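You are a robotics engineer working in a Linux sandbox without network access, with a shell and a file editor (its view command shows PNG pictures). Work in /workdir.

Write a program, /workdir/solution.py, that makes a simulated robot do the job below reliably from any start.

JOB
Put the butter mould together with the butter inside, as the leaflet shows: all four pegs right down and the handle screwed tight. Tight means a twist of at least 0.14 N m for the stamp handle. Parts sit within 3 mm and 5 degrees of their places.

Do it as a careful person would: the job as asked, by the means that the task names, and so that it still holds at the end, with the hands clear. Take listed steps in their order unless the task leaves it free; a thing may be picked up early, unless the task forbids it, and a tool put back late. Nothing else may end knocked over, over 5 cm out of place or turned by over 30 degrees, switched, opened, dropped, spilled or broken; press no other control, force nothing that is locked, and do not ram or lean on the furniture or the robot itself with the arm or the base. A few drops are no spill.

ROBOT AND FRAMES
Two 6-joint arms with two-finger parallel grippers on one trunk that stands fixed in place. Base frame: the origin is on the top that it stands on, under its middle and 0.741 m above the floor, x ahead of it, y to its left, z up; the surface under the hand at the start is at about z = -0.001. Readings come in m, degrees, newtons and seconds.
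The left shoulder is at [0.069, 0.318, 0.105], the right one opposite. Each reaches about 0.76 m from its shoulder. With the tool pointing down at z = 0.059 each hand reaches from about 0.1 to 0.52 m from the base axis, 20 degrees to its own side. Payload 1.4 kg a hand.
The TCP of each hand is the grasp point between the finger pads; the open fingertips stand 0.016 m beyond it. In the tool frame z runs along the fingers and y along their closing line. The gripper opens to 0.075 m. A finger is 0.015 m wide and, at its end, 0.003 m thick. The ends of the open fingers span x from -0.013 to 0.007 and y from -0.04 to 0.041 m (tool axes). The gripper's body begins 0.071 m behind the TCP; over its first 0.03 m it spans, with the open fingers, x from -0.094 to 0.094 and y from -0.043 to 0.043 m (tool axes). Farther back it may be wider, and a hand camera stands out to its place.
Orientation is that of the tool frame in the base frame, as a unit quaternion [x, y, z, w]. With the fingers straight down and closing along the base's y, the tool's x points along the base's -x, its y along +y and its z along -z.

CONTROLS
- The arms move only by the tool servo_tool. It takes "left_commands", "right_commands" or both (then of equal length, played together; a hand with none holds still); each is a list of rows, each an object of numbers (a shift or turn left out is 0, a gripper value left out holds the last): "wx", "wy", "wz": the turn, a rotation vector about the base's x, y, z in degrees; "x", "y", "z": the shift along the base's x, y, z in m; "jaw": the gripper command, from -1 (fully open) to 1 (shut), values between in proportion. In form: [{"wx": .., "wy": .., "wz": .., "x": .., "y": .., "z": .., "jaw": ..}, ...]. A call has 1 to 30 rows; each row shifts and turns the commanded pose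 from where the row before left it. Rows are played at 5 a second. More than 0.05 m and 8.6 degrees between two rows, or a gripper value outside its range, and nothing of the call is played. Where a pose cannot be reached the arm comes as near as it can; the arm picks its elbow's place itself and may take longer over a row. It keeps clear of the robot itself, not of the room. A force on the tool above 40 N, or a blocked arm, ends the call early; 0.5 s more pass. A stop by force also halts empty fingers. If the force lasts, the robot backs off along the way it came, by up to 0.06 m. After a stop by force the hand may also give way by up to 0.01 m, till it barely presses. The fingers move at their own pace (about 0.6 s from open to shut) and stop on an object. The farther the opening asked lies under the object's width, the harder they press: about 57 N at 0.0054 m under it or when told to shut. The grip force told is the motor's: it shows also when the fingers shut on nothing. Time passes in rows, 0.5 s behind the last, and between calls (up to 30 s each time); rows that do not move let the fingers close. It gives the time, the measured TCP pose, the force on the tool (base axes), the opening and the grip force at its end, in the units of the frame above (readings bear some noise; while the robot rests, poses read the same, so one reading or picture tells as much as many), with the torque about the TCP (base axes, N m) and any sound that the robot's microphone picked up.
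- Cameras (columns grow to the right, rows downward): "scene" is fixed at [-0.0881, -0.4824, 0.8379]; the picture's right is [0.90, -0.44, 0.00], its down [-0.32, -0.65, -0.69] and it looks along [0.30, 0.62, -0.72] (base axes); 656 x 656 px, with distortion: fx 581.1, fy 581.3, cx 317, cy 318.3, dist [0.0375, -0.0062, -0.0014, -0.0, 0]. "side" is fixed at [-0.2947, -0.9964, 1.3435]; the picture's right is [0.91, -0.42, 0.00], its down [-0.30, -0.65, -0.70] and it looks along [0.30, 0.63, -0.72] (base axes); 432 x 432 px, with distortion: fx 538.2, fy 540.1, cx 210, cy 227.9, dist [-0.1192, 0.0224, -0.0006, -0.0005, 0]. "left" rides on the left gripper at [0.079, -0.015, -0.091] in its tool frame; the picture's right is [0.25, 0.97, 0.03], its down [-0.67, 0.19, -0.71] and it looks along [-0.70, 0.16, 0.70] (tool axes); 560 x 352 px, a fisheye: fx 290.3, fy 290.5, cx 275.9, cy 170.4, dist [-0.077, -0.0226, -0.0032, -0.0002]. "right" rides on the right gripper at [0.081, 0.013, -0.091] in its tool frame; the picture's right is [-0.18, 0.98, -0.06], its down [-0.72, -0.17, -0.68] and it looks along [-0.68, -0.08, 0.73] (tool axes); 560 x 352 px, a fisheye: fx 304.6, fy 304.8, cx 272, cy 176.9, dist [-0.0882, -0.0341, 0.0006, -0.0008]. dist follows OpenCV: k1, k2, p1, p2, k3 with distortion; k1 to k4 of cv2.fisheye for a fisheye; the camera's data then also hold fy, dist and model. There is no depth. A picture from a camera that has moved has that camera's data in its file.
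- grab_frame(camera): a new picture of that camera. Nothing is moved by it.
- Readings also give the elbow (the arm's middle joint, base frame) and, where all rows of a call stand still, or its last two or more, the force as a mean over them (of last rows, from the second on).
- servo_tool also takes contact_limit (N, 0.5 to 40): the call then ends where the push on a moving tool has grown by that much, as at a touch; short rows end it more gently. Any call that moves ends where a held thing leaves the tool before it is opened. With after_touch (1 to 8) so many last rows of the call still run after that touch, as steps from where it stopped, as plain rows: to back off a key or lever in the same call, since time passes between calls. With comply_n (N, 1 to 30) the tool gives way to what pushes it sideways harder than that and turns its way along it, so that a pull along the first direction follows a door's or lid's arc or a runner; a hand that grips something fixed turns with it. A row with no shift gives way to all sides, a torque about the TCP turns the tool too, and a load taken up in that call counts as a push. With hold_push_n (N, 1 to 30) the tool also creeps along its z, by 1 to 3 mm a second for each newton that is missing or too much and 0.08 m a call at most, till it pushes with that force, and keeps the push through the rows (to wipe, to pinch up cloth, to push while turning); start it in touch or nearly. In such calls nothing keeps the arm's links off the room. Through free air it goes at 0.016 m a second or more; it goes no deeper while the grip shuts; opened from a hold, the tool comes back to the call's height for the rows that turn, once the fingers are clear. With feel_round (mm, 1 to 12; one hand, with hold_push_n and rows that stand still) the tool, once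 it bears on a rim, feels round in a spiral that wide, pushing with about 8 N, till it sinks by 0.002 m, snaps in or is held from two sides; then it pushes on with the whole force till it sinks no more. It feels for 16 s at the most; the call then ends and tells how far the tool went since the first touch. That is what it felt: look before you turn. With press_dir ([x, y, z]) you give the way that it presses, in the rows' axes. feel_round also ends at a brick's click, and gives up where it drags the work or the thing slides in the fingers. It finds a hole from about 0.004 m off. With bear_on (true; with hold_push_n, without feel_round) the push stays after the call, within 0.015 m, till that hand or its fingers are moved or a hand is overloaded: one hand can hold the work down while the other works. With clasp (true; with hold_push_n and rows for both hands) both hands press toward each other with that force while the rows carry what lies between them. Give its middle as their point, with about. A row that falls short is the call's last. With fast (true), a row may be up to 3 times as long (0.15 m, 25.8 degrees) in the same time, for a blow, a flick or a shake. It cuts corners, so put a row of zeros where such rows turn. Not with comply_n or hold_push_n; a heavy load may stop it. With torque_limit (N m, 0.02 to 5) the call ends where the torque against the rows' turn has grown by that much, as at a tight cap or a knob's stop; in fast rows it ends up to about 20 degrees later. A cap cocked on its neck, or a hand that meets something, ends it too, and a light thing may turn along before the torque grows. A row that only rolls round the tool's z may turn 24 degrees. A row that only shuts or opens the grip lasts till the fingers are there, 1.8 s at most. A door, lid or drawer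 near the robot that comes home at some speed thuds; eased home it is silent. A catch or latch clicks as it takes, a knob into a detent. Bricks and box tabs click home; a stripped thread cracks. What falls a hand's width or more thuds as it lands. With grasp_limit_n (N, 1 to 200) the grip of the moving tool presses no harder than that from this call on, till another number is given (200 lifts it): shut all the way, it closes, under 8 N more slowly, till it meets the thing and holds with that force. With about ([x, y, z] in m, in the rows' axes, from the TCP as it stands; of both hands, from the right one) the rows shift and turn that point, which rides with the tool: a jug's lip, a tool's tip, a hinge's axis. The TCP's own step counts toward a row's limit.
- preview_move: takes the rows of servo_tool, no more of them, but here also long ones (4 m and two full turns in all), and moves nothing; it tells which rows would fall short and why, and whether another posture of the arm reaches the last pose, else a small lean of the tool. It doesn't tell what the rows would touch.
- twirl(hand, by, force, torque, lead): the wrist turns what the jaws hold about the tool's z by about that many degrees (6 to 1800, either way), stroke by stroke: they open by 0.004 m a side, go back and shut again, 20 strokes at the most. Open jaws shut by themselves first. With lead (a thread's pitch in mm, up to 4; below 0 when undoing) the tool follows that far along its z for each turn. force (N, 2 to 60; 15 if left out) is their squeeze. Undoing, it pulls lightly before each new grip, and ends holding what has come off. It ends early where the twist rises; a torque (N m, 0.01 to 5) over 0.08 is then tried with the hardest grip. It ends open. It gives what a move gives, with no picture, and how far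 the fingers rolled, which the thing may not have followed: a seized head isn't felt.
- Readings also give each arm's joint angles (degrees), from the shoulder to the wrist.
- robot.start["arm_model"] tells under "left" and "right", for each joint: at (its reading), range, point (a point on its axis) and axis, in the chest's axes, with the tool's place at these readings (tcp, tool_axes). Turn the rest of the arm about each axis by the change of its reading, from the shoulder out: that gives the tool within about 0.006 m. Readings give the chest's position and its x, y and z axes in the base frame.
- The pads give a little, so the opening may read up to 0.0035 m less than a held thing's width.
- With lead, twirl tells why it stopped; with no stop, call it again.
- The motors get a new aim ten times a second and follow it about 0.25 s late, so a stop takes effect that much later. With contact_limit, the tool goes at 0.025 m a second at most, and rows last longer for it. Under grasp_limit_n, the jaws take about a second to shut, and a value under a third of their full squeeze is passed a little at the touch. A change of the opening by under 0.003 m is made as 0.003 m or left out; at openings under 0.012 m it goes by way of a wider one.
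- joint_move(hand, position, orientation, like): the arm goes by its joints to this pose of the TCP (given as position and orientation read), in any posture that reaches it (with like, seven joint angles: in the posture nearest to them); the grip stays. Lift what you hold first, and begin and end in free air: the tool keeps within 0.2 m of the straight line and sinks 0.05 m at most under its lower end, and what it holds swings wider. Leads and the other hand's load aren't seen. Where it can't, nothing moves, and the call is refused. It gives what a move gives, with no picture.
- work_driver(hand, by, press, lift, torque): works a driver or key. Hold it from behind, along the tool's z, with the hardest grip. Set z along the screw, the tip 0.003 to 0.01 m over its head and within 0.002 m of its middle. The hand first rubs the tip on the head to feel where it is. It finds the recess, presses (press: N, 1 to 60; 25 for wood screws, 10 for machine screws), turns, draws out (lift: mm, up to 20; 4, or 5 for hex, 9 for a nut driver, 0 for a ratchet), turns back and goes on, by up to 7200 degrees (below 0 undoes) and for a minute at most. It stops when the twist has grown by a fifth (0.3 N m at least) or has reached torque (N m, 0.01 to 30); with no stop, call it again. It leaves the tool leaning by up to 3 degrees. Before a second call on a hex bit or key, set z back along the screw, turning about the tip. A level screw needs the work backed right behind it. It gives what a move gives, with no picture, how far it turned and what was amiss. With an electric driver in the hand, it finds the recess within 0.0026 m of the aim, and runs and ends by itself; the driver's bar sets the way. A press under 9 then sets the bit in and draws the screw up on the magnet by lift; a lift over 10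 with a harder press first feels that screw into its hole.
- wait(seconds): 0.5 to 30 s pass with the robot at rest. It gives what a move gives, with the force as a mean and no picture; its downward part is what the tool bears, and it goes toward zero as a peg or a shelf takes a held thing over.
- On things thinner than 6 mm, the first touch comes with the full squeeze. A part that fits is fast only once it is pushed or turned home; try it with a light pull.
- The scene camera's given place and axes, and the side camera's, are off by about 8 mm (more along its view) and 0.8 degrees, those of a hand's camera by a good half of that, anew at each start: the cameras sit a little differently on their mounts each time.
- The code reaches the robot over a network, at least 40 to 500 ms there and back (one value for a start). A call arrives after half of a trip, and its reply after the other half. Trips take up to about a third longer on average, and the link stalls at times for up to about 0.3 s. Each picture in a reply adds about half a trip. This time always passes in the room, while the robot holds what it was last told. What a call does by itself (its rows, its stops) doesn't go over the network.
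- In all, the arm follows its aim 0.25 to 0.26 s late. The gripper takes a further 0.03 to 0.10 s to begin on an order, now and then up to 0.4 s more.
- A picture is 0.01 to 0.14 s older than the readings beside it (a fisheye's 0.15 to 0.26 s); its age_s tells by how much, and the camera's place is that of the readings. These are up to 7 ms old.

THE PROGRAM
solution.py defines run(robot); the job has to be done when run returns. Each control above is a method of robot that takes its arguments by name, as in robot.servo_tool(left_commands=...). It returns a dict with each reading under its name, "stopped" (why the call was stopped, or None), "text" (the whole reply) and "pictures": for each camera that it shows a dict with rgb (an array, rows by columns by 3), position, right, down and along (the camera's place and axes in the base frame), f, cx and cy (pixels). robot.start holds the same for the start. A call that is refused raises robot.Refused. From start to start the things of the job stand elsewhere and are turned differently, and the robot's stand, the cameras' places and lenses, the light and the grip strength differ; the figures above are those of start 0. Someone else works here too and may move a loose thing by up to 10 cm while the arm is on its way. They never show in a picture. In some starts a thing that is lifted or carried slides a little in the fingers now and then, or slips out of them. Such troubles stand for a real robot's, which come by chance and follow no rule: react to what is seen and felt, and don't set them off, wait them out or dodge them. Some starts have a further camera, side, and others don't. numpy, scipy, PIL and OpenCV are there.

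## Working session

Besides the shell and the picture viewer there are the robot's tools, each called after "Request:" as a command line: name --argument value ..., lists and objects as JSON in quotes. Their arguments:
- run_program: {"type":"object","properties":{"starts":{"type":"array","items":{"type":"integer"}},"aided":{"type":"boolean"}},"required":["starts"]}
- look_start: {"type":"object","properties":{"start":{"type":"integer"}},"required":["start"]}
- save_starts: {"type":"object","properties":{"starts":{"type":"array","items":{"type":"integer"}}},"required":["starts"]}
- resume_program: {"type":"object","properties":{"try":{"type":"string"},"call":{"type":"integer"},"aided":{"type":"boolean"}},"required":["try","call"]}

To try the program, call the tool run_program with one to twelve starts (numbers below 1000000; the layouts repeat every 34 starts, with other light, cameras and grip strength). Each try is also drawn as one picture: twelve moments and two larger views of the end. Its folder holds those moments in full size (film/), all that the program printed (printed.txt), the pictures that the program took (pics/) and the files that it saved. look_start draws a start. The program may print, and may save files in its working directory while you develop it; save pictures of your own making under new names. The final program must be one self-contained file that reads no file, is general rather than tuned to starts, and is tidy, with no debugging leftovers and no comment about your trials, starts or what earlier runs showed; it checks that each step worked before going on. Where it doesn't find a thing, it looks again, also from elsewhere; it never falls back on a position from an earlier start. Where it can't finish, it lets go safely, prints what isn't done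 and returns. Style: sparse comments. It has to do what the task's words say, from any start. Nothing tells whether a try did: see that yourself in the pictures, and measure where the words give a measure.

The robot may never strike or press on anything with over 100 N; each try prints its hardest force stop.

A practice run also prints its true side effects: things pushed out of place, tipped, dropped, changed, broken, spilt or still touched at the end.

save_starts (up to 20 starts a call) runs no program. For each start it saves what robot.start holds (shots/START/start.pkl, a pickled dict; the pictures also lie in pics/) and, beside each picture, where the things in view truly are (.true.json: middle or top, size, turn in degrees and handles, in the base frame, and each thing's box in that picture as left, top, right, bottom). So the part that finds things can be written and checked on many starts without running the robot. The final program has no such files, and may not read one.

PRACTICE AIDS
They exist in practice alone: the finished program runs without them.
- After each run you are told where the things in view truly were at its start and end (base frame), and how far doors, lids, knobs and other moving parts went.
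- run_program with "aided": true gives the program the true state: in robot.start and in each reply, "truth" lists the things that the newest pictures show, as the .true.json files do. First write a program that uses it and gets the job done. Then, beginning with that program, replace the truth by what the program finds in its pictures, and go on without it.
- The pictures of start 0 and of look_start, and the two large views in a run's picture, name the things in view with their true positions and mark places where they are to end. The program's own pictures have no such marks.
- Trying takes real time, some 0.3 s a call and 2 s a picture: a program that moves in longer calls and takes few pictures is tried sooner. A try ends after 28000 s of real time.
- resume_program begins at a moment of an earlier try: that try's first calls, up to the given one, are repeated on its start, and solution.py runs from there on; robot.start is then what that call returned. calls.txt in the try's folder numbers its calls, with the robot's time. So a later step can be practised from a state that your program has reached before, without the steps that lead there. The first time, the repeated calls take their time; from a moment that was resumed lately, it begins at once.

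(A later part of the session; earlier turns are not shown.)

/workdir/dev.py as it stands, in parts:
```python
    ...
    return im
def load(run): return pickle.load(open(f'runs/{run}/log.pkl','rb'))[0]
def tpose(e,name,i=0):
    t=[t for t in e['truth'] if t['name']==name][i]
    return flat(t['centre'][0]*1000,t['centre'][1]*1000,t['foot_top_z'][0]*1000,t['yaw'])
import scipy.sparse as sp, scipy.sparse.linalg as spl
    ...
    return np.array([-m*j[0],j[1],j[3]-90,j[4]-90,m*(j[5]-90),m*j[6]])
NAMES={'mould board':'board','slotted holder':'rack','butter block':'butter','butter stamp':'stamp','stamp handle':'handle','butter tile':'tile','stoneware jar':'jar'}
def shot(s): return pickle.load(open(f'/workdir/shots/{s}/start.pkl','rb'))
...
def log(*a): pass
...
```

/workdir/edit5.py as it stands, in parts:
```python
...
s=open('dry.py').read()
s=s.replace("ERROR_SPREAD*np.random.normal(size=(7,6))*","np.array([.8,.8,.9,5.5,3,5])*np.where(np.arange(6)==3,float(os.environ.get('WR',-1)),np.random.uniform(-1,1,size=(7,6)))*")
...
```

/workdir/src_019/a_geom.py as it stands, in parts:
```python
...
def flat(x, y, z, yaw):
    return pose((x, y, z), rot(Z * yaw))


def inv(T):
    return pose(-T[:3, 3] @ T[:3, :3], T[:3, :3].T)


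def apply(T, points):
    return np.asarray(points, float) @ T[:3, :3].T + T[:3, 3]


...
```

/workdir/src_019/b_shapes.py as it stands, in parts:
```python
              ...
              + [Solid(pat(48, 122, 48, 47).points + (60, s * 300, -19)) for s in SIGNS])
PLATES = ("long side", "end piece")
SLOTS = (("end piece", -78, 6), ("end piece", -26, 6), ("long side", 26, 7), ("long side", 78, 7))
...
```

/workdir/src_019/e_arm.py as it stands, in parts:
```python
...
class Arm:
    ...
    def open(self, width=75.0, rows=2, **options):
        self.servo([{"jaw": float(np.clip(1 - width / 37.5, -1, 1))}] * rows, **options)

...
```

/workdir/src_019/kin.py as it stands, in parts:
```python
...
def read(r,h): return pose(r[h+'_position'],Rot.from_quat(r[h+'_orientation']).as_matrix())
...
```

```bash
cd /workdir && for d in runs/021*; do echo $d; grep -E "\] (G|broken|done)" $d/dev.txt | cut -d']' -f2- | sed -E 's/array//g; s/ +/ /g' | cut -c1-250; done
```

```text
runs/021_start2
 G lift 49.3 50.1/3.9 (([-3.2, -0.4, 20.6]), 0) 50.1/3.8 (([-3.2, -0.7, 19.9]), 1)
 G lift 49.8 50.1/3.7 (([-6.3, -0.1, 17.3]), 0) 50.1/3.8 (([-6.1, 0. , 16.3]), 1)
 G lift 50.3 50.7/2.5 (([-8.9, -0.9, 19.3]), 0) 50.7/2.2 (([-8. , 0.1, 19.6]), 2)
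 G lift 50.8 51.0/2.0 (([-7.1, -0.2, 20. ]), 0) 51.0/2.6 (([-7.2, -0.3, 22.9]), 1)
 G lift 51.3 51.2/1.4 (([-5.7, -0.4, 18.9]), 0) 51.5/2.6 (([-5.2, -0.6, 24.5]), 2)
 G roll 0 50.1/4 49.6/5 49.8/4 49.8/5 49.8/5 49.3/7 50.1/4 50.1/5 50.1/5 49.8/4 49.8/5 49.8/4 49.8/4 49.8/5 49.8/4 50.1/4 49.6/6 50.1/4 50.1/5 50.1/5 50.1/4 50.1/4 50.1/4 49.3/6 49.8/6 49.8/4 49.8/4 49.3/7 50.1/4 49.6/5
 G roll 4 50.1/7 50.7/4 50.1/7 50.4/6 50.7/5 50.1/6 50.7/5 51.2/3 50.1/7 50.4/6 50.7/5 50.4/7 50.7/5 50.1/6 50.7/5
 G roll -4 50.4/7 51.0/5 50.4/7 50.4/7 50.7/6 50.4/7 50.7/6 50.4/7 50.7/6 50.4/7 50.7/6 50.4/7 51.0/4 51.5/3 50.4/7
 G roll 8 52.9/3 52.6/4 52.4/4 52.4/4 49.0/0 49.0/1
 broken
runs/021_start20
 G lift 49.3 49.8/4.8 (([-0.8, 2. , 21.1]), 0) 49.8/4.9 (([-1. , 1.1, 20.4]), 1)
 G lift 49.8 49.4/6.4 (([-0.6, 0.6, 20.8]), 0) 49.4/5.8 (([-0.3, 0.6, 19.8]), 1)
 G lift 50.3 49.8/4.8 (([-0.8, 0.5, 20.3]), 0) 49.8/4.3 (([-1.9, 0.9, 19.3]), 0)
 G lift 50.8 49.8/4.4 (([ 1.8, 0.9, 19.6]), 0) 49.8/4.3 (([ 1.5, 0.6, 19.2]), 1)
 G lift 51.3 49.8/4.1 (([-0.8, 0.4, 20.7]), 0) 49.8/4.6 (([-1. , 0.4, 20. ]), 0)
 G roll 0 50.2/3 49.4/6 50.2/4 49.8/4 49.8/5 49.4/6 50.2/3 50.2/4 49.8/5 49.8/4 49.8/4 49.8/5 49.8/5 49.4/5 50.2/4 49.8/4 49.4/6 50.2/4 50.2/4 49.8/4 49.4/6 50.2/4 49.8/4 49.8/5 49.8/4 49.8/4 49.8/5 49.8/4 49.8/4 49.8/5
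 G roll 4 50.5/6 50.5/7 50.9/6 50.5/7 50.5/7 50.9/5 50.5/6 50.5/8 49.0/16 49.8/4 50.2/5 50.2/4 50.2/4 50.2/4 50.2/4
 G roll -4 49.8/4 49.8/4 49.8/4 49.8/5 49.8/4 49.8/4 49.0/6 49.8/4 49.8/3 49.8/4 49.0/6 49.8/4 49.8/5 49.8/4 49.8/4
 G roll 8 50.2/21 50.5/0 48.6/1 49.0/0
 broken
runs/021_start3
 G lift 49.3 49.9/4.3 (([ 5.2, 2.2, 23.8]), 0) 49.9/4.1 (([ 6.4, 1.6, 23.8]), 1)
 G lift 49.8 50.4/3.0 (([ 5.6, 1.9, 18.3]), 0) 50.4/2.1 (([ 6.4, 2.2, 18.8]), 0)
 G lift 50.3 50.2/3.5 (([11. , 2.1, 22.5]), 0) 50.2/3.6 (([12. , 2. , 22.5]), 0)
 G lift 50.8 49.9/4.6 (([15.8, 2.4, 24.1]), 0) 49.9/3.7 (([14.5, 2.5, 28.1]), 10)
 G lift 51.3 49.9/4.4 (([10.4, 1.7, 17. ]), 0) 49.9/4.3 (([11.7, 1.8, 17.4]), 2)
 G roll 0 50.2/5 49.9/4 49.9/4 49.9/4 49.9/5 49.2/6 49.9/4 49.9/4 49.9/4 49.9/4 49.2/6 50.2/4 49.4/5 50.2/4 49.7/5 49.9/4 49.2/6 50.2/4 49.9/5 49.9/4 49.9/4 49.9/4 49.9/4 49.9/4 49.9/4 49.9/5 49.9/5 49.9/5 49.9/5 49.9/4
 G roll 4 50.6/5 51.4/3 50.6/5 51.4/4 50.6/5 49.0/0 49.0/0
 broken
runs/021_start7
 G lift 49.3 49.5/6.3 (([-0.5, 2.4, 20.6]), 6) 49.5/6.4 (([-0.8, 2.8, 20.7]), 6)
 G lift 49.8 49.9/5.4 (([ 0.6, 2.6, 21.3]), 6) 49.9/4.6 (([-0.2, 3. , 21.7]), 6)
 G lift 50.3 50.4/4.2 (([ 2.3, 2.4, 18.3]), 6) 50.4/2.1 (([ 2.5, 2.8, 20. ]), 5)
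 G lift 50.8 50.4/4.5 (([ 4.7, 2.8, 19.8]), 6) 50.1/3.7 (([ 5.2, 2.6, 20.6]), 6)
 G lift 51.3 50.1/4.0 (([ 6.9, 2.6, 19.5]), 6) 49.9/4.6 (([ 6.8, 1.6, 20.1]), 5)
 G roll 0 48.3/11 50.1/4 50.1/4 49.9/5 49.9/4 49.9/4 49.9/4 49.9/5 49.9/5 49.9/5 49.2/6 50.1/4 49.9/4 49.9/5 49.2/7 50.1/4 50.1/4 49.5/6 50.1/4 49.5/6 49.7/5 49.2/7 49.9/4 49.9/5 49.9/4 49.5/6 49.7/5 49.9/5 49.9/5 49.9/5
 G roll 4 51.1/5 50.6/6 50.6/8 51.3/4 50.8/7 50.6/8 50.1/8 50.6/7 50.4/7 49.7/10 51.3/4 50.6/6 50.4/7 50.6/6 50.4/7
 G roll -4 50.4/5 50.4/5 50.4/4 50.6/5 50.4/4 49.9/7 49.7/7 49.9/6 50.1/5 50.4/5 50.4/4 50.6/4 49.9/7 50.1/5 50.4/4
 G roll 8 52.2/6 52.9/4 52.9/4 52.2/6 52.9/4 52.9/4 52.9/4 52.4/6 53.1/4 52.9/4 52.9/4 52.9/5
 G roll -8 49.2/0 49.5/1
 broken
```

```bash
cd /workdir && cat > t45.py <<'EOF'
from dev import *
import re
np.set_printoptions(precision=1)
for d in sorted(glob.glob('runs/'+sys.argv[1])):
    txt=open(d+'/dev.txt').read()
    m=re.search(r'\[(\d+) \d+s p(\d+) m\d+\] RESULT butter True (\S+) (\[.*?\]) true (\[.*?\])',txt)
    if not m: continue
    pre=txt[:m.start()]
    h=re.findall(r'p(\d+) m\d+\] hover (\[.*?\]) true (\[.*?\]) t(\d+)',pre)[-1];hd=re.findall(r'hovered (\[.*?\])',pre)[-1]
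    f=lambda s:np.array(s.strip('[]').split(),float)
    L=pickle.load(open(d+'/log.pkl','rb'))
    def rel(p,sign=None):
        T=L['pics'][p]['truth'];b=[u for u in T if u['name']=='mould board'][0]
        B=flat(b['centre'][0]*1000,b['centre'][1]*1000,b['foot_top_z'][0]*1000,b['yaw'])
        g=lambda n:[apply(inv(B),np.array(u['centre'])*1000) for u in T if u['name']==n]
        return g('butter block')[0][:2],np.sort([e[0] for e in g('end piece')])
    a,e=rel(int(m.group(2)));s=1 if a@f(m.group(5))[:2]>=0 else -1
    try: z,e2=rel(-1)
    except Exception: z,e2=a*0,e*0
    pl=re.findall(r'PLAN butter (\w)\w+ tilt (\S+)',pre)[-1]
    print(d[5:].replace('start',''),*pl,'hov est',f(h[1])[[0,1,2,4]],'true',f(h[2])[:2],'t'+h[3],'then',f(hd)[[0,2,4]],'| seen',f(m.group(4))[:2],'true',f(m.group(5))[:2],'ends',np.sort(e*s),'| final',z*s,np.sort(e2*s))
EOF
python t45.py '01[4-9]*' | sed -E 's/ +/ /g; s/\[ /[/g; s/ \]/]/g'
```

```text
Traceback (most recent call last):
  File "/workdir/t45.py", line 9, in <module>
    h=re.findall(r'p(\d+) m\d+\] hover (\[.*?\]) true (\[.*?\]) t(\d+)',pre)[-1];hd=re.findall(r'hovered (\[.*?\])',pre)[-1]
      ~~~~~~~~~~~~~~~~~~~~~~~~~~~~~~~~~~~~~~~~~~~~~~~~~~~~~~~~~~~~~~~~~~~~~~^^^^
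IndexError: list index out of range
```

```bash
cd /workdir && wc -l src/*.py && cat src/e_arm.py
```

```text
   207 src/a_geom.py
    58 src/b_shapes.py
    99 src/c_fit.py
    68 src/d_kin.py
   320 src/e_arm.py
   210 src/g_scene.py
   104 src/h_search.py
   271 src/i_survey.py
   248 src/k_plan.py
    47 src/kin.py
   510 src/m_job.py
   160 src/z_dev.py
  2302 total


# ---------------------------------------------------------------- one arm

LAG = np.array([0.4, 0.95, 0.9, 0.75, 0.75, 0.65])  # a moving joint trails its command by this much
BREAKAWAY = np.array([0.5, 1.0, 1.0, 0.85, 0.8, 0.6])
PLAY = np.array([0.17, 0.06, 0.02, 0.02, 0.05, 0.04])
MOST_LEAD = np.array([1, 1, 1, 5, 5, 2])
STIFFNESS = np.array([80, 80, 80, 10, 10, 10]) * RAD
TUCKED = np.array([0, -14, -14, -8, 0, 0.0])
REST = np.array([0, 25.4, -16.3, -8.4, 0, 0])  # the posture in which the position reads true

# An arm's errors by row: joint zeros, sag per N m, sine and cosine terms, foot, tool, reading at rest.
ERROR_MEAN = np.array([[0, 0, 0, 0, 0, 0], [0, 0.03, 0.02, 0.23, 0.05, 0], [0, 0, 0, 0, 0, 0], [0, 0, 0, 0, 0, 0],
                       [0, 0, 5, 0, -0.5, 0], [0, 0, 0, 0, 0, 0], [0, 0, -5, 0, 0, 0]])
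ERROR_SPREAD = np.array([[1, 1.5, 1.5, 4, 4, 4], [0, 0.05, 0.05, 0.15, 0.15, 0], [0.7] * 6, [0.7] * 6,
                         [2, 2, 6, 0.5, 0.6, 0], [0.6, 0.6, 0.6, 0.2, 0.2, 0.2], [2, 2, 6, 0, 0, 0]])

# Balls (x, y, z, radius) that cover a finger, the rest of the hand, and the links by their number.
FINGER_BALLS = np.array([(2.5, 1, 12, 3), (-5.5, 1.5, 10, 3), (1, 2.5, 2, 4.5), (-12, 3, 2, 4), (0, 4, -11, 5.5),
                         (-21, 4, -7, 4.5), (-30, 6, -17, 6), (-3, 8, -30, 9), (-41, 9, -31, 9), (-55, 13, -48, 12),
                         (-85, 13, -60, 12), (-6, 13, -56, 12), (-30, 13, -52, 12)])
HAND_BALLS = np.array([(x, y, -84, 25) for x in (-18, -70) for y in (-40, 0, 40)]
                      + [(-44, 0, -115, 36), (-44, 0, -160, 38), (10, 0, -118, 14), (45, 0, -110, 16)])
LINK_BALLS = [(3, (68, 0, 0), 46), (3, (0, 0, 74), 48), (2, (-70, 0, 0), 42), (2, (-140, 0, 0), 42),
              (2, (-200, 0, -10), 50), (1, (0, 0, 0), 52), (1, (0, 0, -70), 42), (1, (0, 0, -130), 36),
              (1, (0, 0, -190), 40), (0, (0, 0, 0), 48), (0, (-20, 0, -60), 48)]


class Trouble(Exception):
    pass


class Lost(Trouble):
    def __init__(self, thing):
        super().__init__(f"the {thing.kind} is not where it was")
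        self.thing = thing


def true_pose(hand, errors, q):
    zero, sag, sine, cosine, foot, tool, _ = errors
    q = q + zero + sag * weight_torques(hand, q) + sine * np.sin(q * RAD) + cosine * (np.cos(q * RAD) - 1)
    return pose(FOOT[hand]) @ twist(foot) @ pose(-FOOT[hand]) @ forward(hand, q) @ twist(tool)


def reading_shift(hand, errors):
    return (true_pose(hand, errors, REST) - forward(hand, REST))[:3, 3] + errors[6, :3]


class Arm:
    """Poses are in the base frame, shifted so that the table's top is at z = 0."""

    def __init__(self, robot, hand):
        self.robot, self.hand = robot, hand
        self.outward = 1 if hand == "left" else -1
        self.parking = TUCKED + (65 * self.outward, 0, 0, 0, 0, 0)
        self.errors = ERROR_MEAN
        self.slack = pose()  # what the latest picture adds to the model
        self.way = np.zeros(6)  # where each joint stands in its play
        self.doubt = np.full(6, 0.1)  # variance of the command as it is known here
        self.shy = 5.0  # how far it keeps from the robot's body
        self.load = self.grip_width = 0.0
        self.held = self.grasp = self.mount = None
        self.blind = 0  # how many pictures in a row have not shown what is held
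        self.note(robot.start)
        self.command = self.read

    def note(self, reply):
        self.reply = reply
        position, orientation, width = [reply[f"{self.hand}_{name}"] for name in ("position", "orientation", "width")]
        self.read = pose(np.multiply(position, 1000), Rotation.from_quat(orientation).as_matrix())
        self.width, self.torque = width * 1000, reply[f"{self.hand}_torque"][2]
        self.squeeze = reply[f"{self.hand}_grasp_force"]
        self.shift = reading_shift(self.hand, self.errors)
        self.motors = self.angles(self.read)

    def angles(self, read):
        return inverse(self.hand, pose(-self.shift) @ read)

    @property
    def q(self):
        return self.motors - PLAY * self.way

    def place(self, q):
        return self.slack @ true_pose(self.hand, self.errors, q)

    def world(self):
        return self.place(self.q)

    def solve(self, T):
        zero = self.errors[0]
        q = inverse(self.hand, T) - zero
        for _ in range(3):
            q = inverse(self.hand, T @ np.linalg.inv(self.place(q)) @ forward(self.hand, q + zero)) - zero
        return q

    def reading(self, q):
        return pose(self.shift) @ forward(self.hand, q)

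    def spare(self, q):
        """How far the joints are from their ends. The controller checks them for the pose as read, too."""
        both = np.array([q, inverse(self.hand, self.reading(q))])
        return np.minimum(both - LOW, HIGH - both).min(0)

    def bounded(self, q):
        ends = LOW - (1, 1, 4, 1, 1, 1), HIGH + 1
        return self.angles(forward(self.hand, inverse(self.hand, self.reading(np.clip(q, *ends))).clip(*ends)))

    def reach(self, T):
        """Like solve, but leans the tool outward or draws it inward where the wrist or the elbow is at its end."""
        T, tip = T.copy(), self.held.T[:3, 3] if self.held else PAD
        q = self.solve(T)
        pinned = ((q[..., 1:2] + 30) / 12).clip(0, 1)  # close to the foot, the tip cannot keep its place
        for _ in range(12):
            elbow, wrist = (0.5 - self.spare(q)[..., 2:4]).clip(0, 20).T
            if max(elbow.max(), wrist.max()) < 0.3:
                break
            swing, before = spin(Z, q[..., 0]), T[..., :3, :3] @ tip
            T[..., :3, :3] = swing @ spin(Y, -0.6 * wrist) @ spin(Z, -q[..., 0]) @ T[..., :3, :3]
            T[..., :3, 3] += pinned * (before - T[..., :3, :3] @ tip) + swing[..., 0] * (elbow * np.sign(q[..., 2]))[..., None]
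            q = self.solve(T)
        return q

    def jacobian(self, tip):
        """Motion of a point of the tool for one degree of each joint."""
        places, axes, _ = joint_lines(self.hand, self.q + self.errors[0])
        return np.vstack([np.cross(axes, apply(self.world(), tip) - places).T * RAD, axes.T])

    def strain(self, force):
        """How far the command has to lead the joints for the tool to exert a force."""
        return force @ self.jacobian(PAD)[:3] / RAD / 1000 / STIFFNESS

    def balls(self, q, width):
        fingers = [(FINGER_BALLS + (0, width / 2, 0, 0)) * (1, side, 1, 1) for side in SIGNS]
        local = np.vstack(fingers + [HAND_BALLS, np.r_[apply(self.mount, -8 * Z), 20]])
        tool = self.place(q)
        links = skeleton(self.hand, q + self.errors[0])
        centres = [local[:, :3] @ tool[:, :3, :3].swapaxes(1, 2) + tool[:, None, :3, 3]]
        centres += [(links[:, i, :3] @ np.r_[at, 1])[:, None] for i, at, _ in LINK_BALLS]
        return np.concatenate(centres, 1), np.r_[local[:, 3], [r for *_, r in LINK_BALLS]]

    def own_room(self, q, centres, radii):
        """How far the arm's balls are from the stand and from its own links. The controller also shuns the feet."""
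        hand = slice(0, -len(LINK_BALLS))
        links = norm(centres[:, hand, None] - centres[:, None, -5:]) - radii[hand, None] - radii[-5:]
        stand = STAND.distance(centres[:, :-2]) - radii[:-2]
        feet = norm(self.reading(q)[:, None, :3, 3] - list(FOOT.values())) - 102
        return np.min([links.min((1, 2)), stand.min(1), feet.min(1)], 0) - self.shy

    def cargo(self):
        return apply(self.held.T, self.held.shape.outposts) if self.held else None

    def calibrate(self, sightings, board, spread):
        """Fits the errors to tool poses seen from the board. Returns the board's pose and their misfits."""
        reads, ways, seen, weights = [np.array(a) for a in zip(*sightings)]

        def unpack(x):
            return ERROR_MEAN + ERROR_SPREAD * x[3:].reshape(-1, 6), board @ flat(*x[:2] * spread, 0, x[2] * spread / 5)

        def misfit(x):
            errors, placed = unpack(x)
            q = inverse(self.hand, pose(-reading_shift(self.hand, errors)) @ reads) - PLAY * ways
            D = np.linalg.inv(placed @ seen) @ true_pose(self.hand, errors, q)
            return np.r_[np.einsum("nij,nj->ni", weights, np.c_[D[:, :3, 3], rotvec(D[:, :3, :3])]).ravel(), x]

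        result = least_squares(misfit, np.zeros(3 + ERROR_MEAN.size), method="lm", ftol=1e-3)
        self.errors, board = unpack(result.x)
        self.slack = pose()
        self.note(self.reply)
        return board, norm(result.fun[:6 * len(reads)].reshape(-1, 6))

    def servo(self, rows, **options):
        before = self.motors
        self.note(self.robot.servo_tool(**{f"{self.hand}_commands": rows}, **options))
        self.way = (self.way + (self.motors - before) / 0.17).clip(-1, 1)
        done = not self.reply["stopped"] and "short" not in self.reply["text"]
        if "robot's body" in self.reply["text"]:
            self.shy += np.clip(self.own_room(self.q[None], *self.balls(self.q[None], self.width))[0] + 4, 0, 20)
        if not done:
            self.command, self.doubt = self.read, np.full(6, 0.1 if self.reply["stopped"] else 4.0)
            if not self.reply["stopped"]:
                self.reset()
        if self.held and (self.width < self.grip_width / 2 or self.squeeze < 1):
            raise Lost(self.let_go())
        return done

    def reset(self):
        """A row that fell short leaves the command unknown. A move by the joints sets it anew."""
        with contextlib.suppress(self.robot.Refused):
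            place = {name: self.reply[f"{self.hand}_{name}"] for name in ("position", "orientation")}
            self.note(self.robot.joint_move(hand=self.hand, **place))
            self.doubt = np.full(6, 0.3)

    def play(self, joints, **options):
        """Commands these joint angles, a row each. Tells whether all were played."""
        rows, poses = [], [self.command]
        for T in self.reading(self.bounded(joints)):
            step = np.r_[T[:3, 3] - poses[-1][:3, 3], rotvec(T[:3, :3] @ poses[-1][:3, :3].T)]
            count = int(max(norm(step[:3]) / 48, norm(step[3:]) / 8.4)) + 1
            step /= count
            for rest in range(count - 1, -1, -1):
                rows.append(dict(zip(("x", "y", "z", "wx", "wy", "wz"), np.r_[step[:3] / 1000, step[3:]].tolist())))
                poses.append(pose(T[:3, 3] - rest * step[:3], rot(-rest * step[3:]) @ T[:3, :3]))
        for first in range(0, len(rows), 30):
            self.command = poses[min(first + 30, len(rows))]
            if not self.servo(rows[first:first + 30], **options):
                return False
        return True

    def follow(self, path, pace=30.0, free=True, urge=0.0, **options):
        """Moves through joint angles at pace mm a row, leading each joint by its friction."""
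        corners = np.vstack([self.q, path])
        tools = forward(self.hand, corners)
        steps = []
        for a, b, A, B in zip(corners, corners[1:], tools, tools[1:]):
            d = offset(A, B)
            count = int(max(norm(d[:3]), 4.2 * norm(d[3:]), 4.2 * abs(b - a).max()) / pace) + 1
            steps += list(np.linspace(a, b, count + 1)[1:])
        anchor, lead, run, joints = corners[0], np.zeros(6), np.zeros(6), []
        for q in self.bounded(steps):
            moved = (q - anchor) * (abs(q - anchor) > 0.12)
            run = np.where(moved * run < 0, 0, run) + moved
            anchor, lead = anchor + moved, np.sign(run) * (LAG + PLAY)
            joints += [q + lead] if joints else [corners[0] + lead, q + lead]
        carry = self.strain(Z * self.load)
        if not self.play(np.array(joints + joints[-1:]) + carry + urge, **options):
            return False
        self.way = np.where(abs(run) > 0.8, np.sign(run), self.way)
        if free and self.q[2] > -40:
            most = 0.4 + 2 * np.sqrt(self.doubt)
            surplus = (self.angles(self.command) - self.motors - np.sign(run) * LAG - carry).clip(-most, most)
            gain = self.doubt / (self.doubt + 0.06) * (abs(run) > 1.1 + most)
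            self.command = self.reading(self.angles(self.command) - gain * surplus)
            self.doubt = self.doubt * (1 - gain) + 0.001
            self.surplus = surplus * (gain > 0)  #DEV
        return True

    def line(self, goal, pace=6.0, free=True):
        start = self.world()
        d = offset(start, goal)
        shares = np.linspace(0, 1, int(max(norm(d[:3]), 3 * norm(d[3:])) / pace * 1.1) + 2)[1:]
        return self.follow(self.reach(np.array([start @ twist(d * s) for s in shares])), 1.5 * pace, free)

    def push(self, goal, pace, patience):
        """Works toward a pose in touch with things. Joints that fall behind are led farther."""
        start, urge = self.world(), np.zeros(6)
        d, way = offset(start, goal), unit((goal - start)[:3, 3])
        for share in np.linspace(0, 1, int(norm(d[:3]) / pace) + 2)[1:]:
            aim = start @ twist(d * share)
            q = self.solve(aim)
            for _ in range(patience):
                if not self.follow([q], 3, False, urge):
                    return False
                urge = (urge + 0.8 * (q - self.q) * (abs(q - self.q) > 0.3)).clip(-MOST_LEAD, MOST_LEAD)
                log("  push", self.miss(aim, PAD), urge, self.reply[self.hand + "_force"])  #DEV
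                if (aim - self.world())[:3, 3] @ way < 2.2:
                    break
            else:
                return False
        return True

    def dip(self, tip, depth):
        """The turn of the shoulder that lowers a point of the tool. One joint alone moves it smoothly."""
        return np.eye(6)[1] * depth / -self.jacobian(tip)[2, 1]

    def step(self, change, urge=0.0):
        """Turns some joints by a little. The others are left unstrained, so that their friction holds them."""
        way = np.sign(change)
        aim = np.where(way != 0, self.q + change + way * (BREAKAWAY + PLAY), self.motors)
        aim = aim + self.strain(Z * self.load) + urge
        return self.play(np.array([(self.angles(self.command) + aim) / 2, aim, aim, aim]))

    def miss(self, goal, tip):
        T = self.world()
        return np.r_[apply(goal, tip) - apply(T, tip), rotvec(goal[:3, :3] @ T[:3, :3].T)]

    def settle(self, goal, tolerance, tip=(0, 0, 0), axes=np.eye(3), tries=8):
        """Brings a point of the tool within a tolerance along and about some axes, moving as few joints as will do."""
        scale = np.kron(np.eye(2), axes.T) / np.asarray(tolerance, float)[:, None]
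        urge = np.zeros(6)
        for _ in range(tries):
            miss, J = scale @ self.miss(goal, tip), scale @ self.jacobian(tip)
            if abs(miss).max() < 1:
                return True
            options, spare = [], self.spare(self.q).clip(0)
            ends = np.where(self.q < (LOW + HIGH) / 2, (-spare, HIGH - self.q), (LOW - self.q, spare))
            for chosen in list(itertools.product((0, 1), repeat=6))[1:]:
                A = J * chosen
                change = np.linalg.solve(A.T @ A + 0.02 * np.eye(6), A.T @ miss)
                change = change.clip(*ends) * chosen
                options.append((norm(miss - A @ change) ** 2 + 0.15 ** 2 * (A * A).sum(), change))
            before, change = self.q, min(options, key=lambda option: option[0])[1]
            if not self.step(change, urge):
                break
            short = before + change - self.q
            urge = (urge + 0.5 * short * (abs(short) > 0.25)).clip(-0.7, 0.7)
        return abs(scale @ self.miss(goal, tip)).max() < 1

    def open(self, width=75.0, rows=2, **options):
        self.servo([{"jaw": float(np.clip(1 - width / 37.5, -1, 1))}] * rows, **options)

    def grip(self, force=200, width=0.0):
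        self.open(width, 4, grasp_limit_n=force)
        self.grip_width = self.width

    def grip_softly(self, width):
        """The opening bounds the squeeze, since the force limit may be passed at the touch."""
        wide = min(self.width, width + 12)
        for under in (2.7, 3.2, 3.7, 4.4, 5.2):
            self.open(wide)
            self.grip(5, width - under)
            log("soft", self.width, self.squeeze)  #DEV
            if self.squeeze > 4:
                return

    def let_go(self):
        part, self.held, self.load, self.blind = self.held, None, 0.0, 0
        if part and part.parent is self:
            part.rest(None, part.world())
        return part
```

```bash
cd /workdir && cat src/g_scene.py
```

```text
# ---------------------------------------------------------------- the things on the table

def level(shift, yaw, give=0.0):
    """Spread of a thing that stands on a level face."""
    return shift, shift, give, give, give, yaw


class Thing:
    """T is its pose on what carries it: another thing, an arm, or the table (None)."""

    def __init__(self, kind, T, parent=None, spread=None):
        self.kind, self.shape = kind, SHAPES[kind]
        self.rest(parent, T, spread)

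    def rest(self, parent, T, spread=None):
        """From now on the thing is expected within a spread of this pose."""
        self.parent, self.T, self.expected, self.spread = parent, T, T, spread

    def world(self):
        return self.parent.world() @ self.T if self.parent else self.T

    def centre(self):
        return apply(self.world(), self.shape.centre)

    def root(self):
        return self.parent.root() if isinstance(self.parent, Thing) else self


class View:
    """A picture, and how the arms stood when it was taken."""

    def __init__(self, data, arms, arm=None):
        self.picture, self.arm = Picture(data), arm
        if arm:
            self.read, self.way, self.width, self.slack = arm.read, arm.way, arm.width, arm.slack
        else:
            self.slack = pose(Z * ERROR_MEAN[4, 2])
        self.postures = [(a, a.q, a.width) for a in arms]
        self.paints = None

    def mount(self):
        return self.arm.mount if self.arm else pose()

    def unslacked(self):
        if not self.arm:
            return self.picture.pose
        return true_pose(self.arm.hand, self.arm.errors, self.arm.angles(self.read) - PLAY * self.way)

    def eye(self):
        return self.slack @ self.unslacked() @ self.mount()


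def gripper(tool, width, traced=False):
    fingers = [Node(tool, pose(Y * s * width / 2), FINGERS[s], margin=0 if traced else 1.2, traced=traced) for s in SIGNS]
    return [tool, Node(tool, pose(), PALM, traced=False)] + fingers


class Match:
    """Fits the things named in spreads to a view, starting from guesses. The other things only hide them."""

    def __init__(self, view, things, spreads, doubt, reaches, guesses=()):
        self.view, self.spreads = view, spreads
        tool = Node(None, inv(view.mount()))
        self.slack = Node(tool, pose(), spread=doubt)
        self.nodes = {view.arm: tool, None: Node(self.slack, inv(view.slack @ view.unslacked()))}
        pivots = [self.slack]

        def node(thing):
            if thing not in self.nodes:
                if isinstance(thing, Arm):
                    self.nodes[thing] = Node(node(None), thing.world())
                else:
                    T = guesses[thing] if thing in guesses else thing.T
                    about = pose(PAD if thing.parent is view.arm is not None else apply(T, thing.shape.centre))
                    pivots.append(Node(node(thing.parent), about, spread=spreads.get(thing)))
                    if thing.parent and thing not in guesses:
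                        pivots[-1].prior = thing.expected @ inv(T) @ about
                    self.nodes[thing] = Node(pivots[-1], inv(about) @ T, thing.shape, margin=2 * (thing not in spreads),
                                             traced=thing in spreads)
            return self.nodes[thing]

        shapes = [node(t) for t in things] + (gripper(tool, view.width) if view.arm else [])
        fit(view.picture, pivots + shapes, reaches)

    def pose(self, thing):
        return self.nodes[thing].parent.T @ self.nodes[thing].T

    def support(self, *things):
        """The share of the things' outlines that the picture shows."""
        nodes = [self.nodes[t] for t in things]
        return sum(n.support * (n.count + 1) for n in nodes) / (sum(n.count for n in nodes) + 4)

    def tool(self):
        return inv(self.slack.T @ self.nodes[None].T)

    def accept(self):
        for thing in self.spreads:
            thing.T = self.pose(thing)
        self.view.slack = self.tool() @ inv(self.view.unslacked())


class Scene:
    def __init__(self, robot):
        self.robot = robot
        self.arms = [Arm(robot, hand) for hand in HANDS]
        self.things, self.walls = [], np.zeros((0, 3))
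        self.random = np.random.default_rng(0)
        for arm in self.arms:
            data = robot.start["pictures"].get(arm.hand) or robot.grab_frame(camera=arm.hand)["pictures"][arm.hand]
            arm.mount = inv(arm.read) @ Picture(data).pose

    def view(self, camera):
        arm = next((a for a in self.arms if a.hand == camera), None)
        return View(self.robot.grab_frame(camera=camera)["pictures"][camera], self.arms, arm)

    def family(self, root):
        return sorted((t for t in self.things if t.root() is root), key=lambda t: t is not root)

    def other(self, arm):
        return self.arms[arm is self.arms[0]]

    def inland(self, points):
        """How far points are from where a wall may stand."""
        return -(points[..., :2] @ self.walls[:, :2].T + self.walls[:, 2]).max(-1, initial=-130)

    def distance(self, points, ignore=(), table=True):
        """How far points are from the walls, from the table and from the things."""
        result = np.minimum(points[..., 2] + 130 * (not table), self.inland(points))
        for thing in self.things:
            if thing not in ignore:
                shape, local = thing.shape, apply(inv(thing.world()), points)
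                near = norm(local - local.clip(shape.points.min(0), shape.points.max(0))) < result
                result[near] = np.minimum(result[near], shape.gap(local[near]))
        return result

    def clearance(self, arm, q, width, ignore=(), load=None, beside=None):
        """The least room round the arm and round points that it carries. The other arm is as it is, or as beside."""
        (centres, radii), other, ignore = arm.balls(q, width), self.other(arm), [*ignore, arm.held]
        far, far_radii = other.balls((other.q if beside is None else beside)[None], other.width)
        rooms = [(self.distance(centres[:, :-2], ignore) - radii[:-2]).min(1), 2 * arm.own_room(q, centres, radii),
                 (norm(centres[:, :, None] - far) - radii[:, None] - far_radii).min((1, 2)) - 8]
        if load is not None:
            points = np.array([apply(T, load) for T in arm.place(q)])
            own = norm(points[:, :, None] - centres[:, None, -5:]) - radii[-5:]
            rooms += [self.distance(points, ignore).min(1), STAND.distance(points).min(1) + 10, own.min((1, 2))]
        return np.min(rooms, 0)

    def route(self, arm, goal, margin=25):
        """Joint angles that lead to the goal with room to spare, or None."""
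        def raised(q, by):
            return np.clip(q + (0, -by, 0, by, 0, 0), np.minimum(LOW, q), np.maximum(HIGH - 1, q))

        def tucked(q):
            return TUCKED + q * (1, 0, 0, 0, 0, 1)

        start = arm.q
        lifts = sorted(itertools.product((0, 7, 15, 28), repeat=2), key=sum)
        paths = [[start, raised(start, a), raised(goal, b), goal] for a, b in lifts]
        paths += [[*path[:2], tucked(start), tucked(goal), *path[2:]] for path in paths]
        detours = (start + goal) / 2 + self.random.normal((0, -15, 0, 0, 0, 0), (25, 15, 20, 20, 25, 40), (120, 6))
        paths += [[start, q, goal] for q in detours.clip(LOW + 3, HIGH - 3)]
        best, chosen = -0.6 * margin, None
        for tried, path in enumerate(paths):
            q = np.vstack([np.linspace(a, b, int(abs(b - a).max() / 3) + 2) for a, b in zip(path, path[1:])])
            room = self.clearance(arm, arm.bounded(q), arm.width, load=arm.cargo())
            room = np.min([room, 10 * arm.spare(q)[:, 2] + 60, 2 * outreach(arm.hand, q) - 150], 0)
            gone = np.r_[0, np.cumsum(abs(np.diff(q, axis=0)).max(1))]
            needed = np.minimum(np.minimum(room[0] + 0.5 * gone, room[-1] + 0.5 * (gone[-1] - gone)) - 2, margin)
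            spare = (room - needed).min()
            if spare > best and room.min() > min(room[0], room[-1], 8) - 2:
                best, chosen = spare, np.array(path[1:])
            if best >= -margin * (tried > 30):
                break
        return chosen

    def travel(self, arm, goal, margin=25):
        for extra in (0, 20):
            path = self.route(arm, goal, margin + extra)
            if path is None:
                log("NOWAY", arm.q, goal, self.clearance(arm, np.array([arm.q, goal]), arm.width, load=arm.cargo()))  #DEV
                raise Trouble("there is no free way for the arm")
            done = arm.follow(path, 22 if arm.held or extra else 32)
            arm.slack = pose()
            if done:
                return
        raise Trouble("the arm is stopped on its way")

    def park(self, arm):
        if abs(arm.q - arm.bounded(arm.parking)).max() > 5:
            self.travel(arm, arm.parking)

    def viewpoints(self, arm, target, near, count):
        """Postures from which the hand's camera sees a point past the fingers, the close and steep ones first."""
        def gazes():
            tools = forward(arm.hand, q + arm.errors[0])
            return (tools @ arm.mount)[:, :3, 3], tools[:, :3, :3] @ unit(np.array([-0.5, 0, 1]))

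        q = self.random.uniform((0, -50, -62, -75, -60, -112), (0, 60, 65, -5, 60, 112), (30000, 6))
        eyes, gaze = gazes()
        hits = eyes + gaze * (target - eyes)[:, 2:] / gaze[:, 2:]
        q[:, 0] = (heading(target - FOOT[arm.hand]) - heading((hits - FOOT[arm.hand]).T) + 180) % 360 - 180
        eyes, gaze = gazes()
        rays, far = unit(target - eyes), norm(target - eyes)
        ahead = (rays * gaze).sum(1)
        good = (ahead > 0.96) & (far > near) & (rays[:, 2] < -0.45) & (eyes[:, 2] > 190) & (abs(q[:, 0]) < 130)
        q = q[good][np.argsort((far + 400 * rays[:, 2] - 2500 * ahead)[good])][:4 * count]
        q = q[(arm.spare(q).min(1) > 0) & (outreach(arm.hand, q) > 100)]
        return q[self.clearance(arm, q, 75, load=arm.cargo()) > 50][:count] if len(q) else q
```

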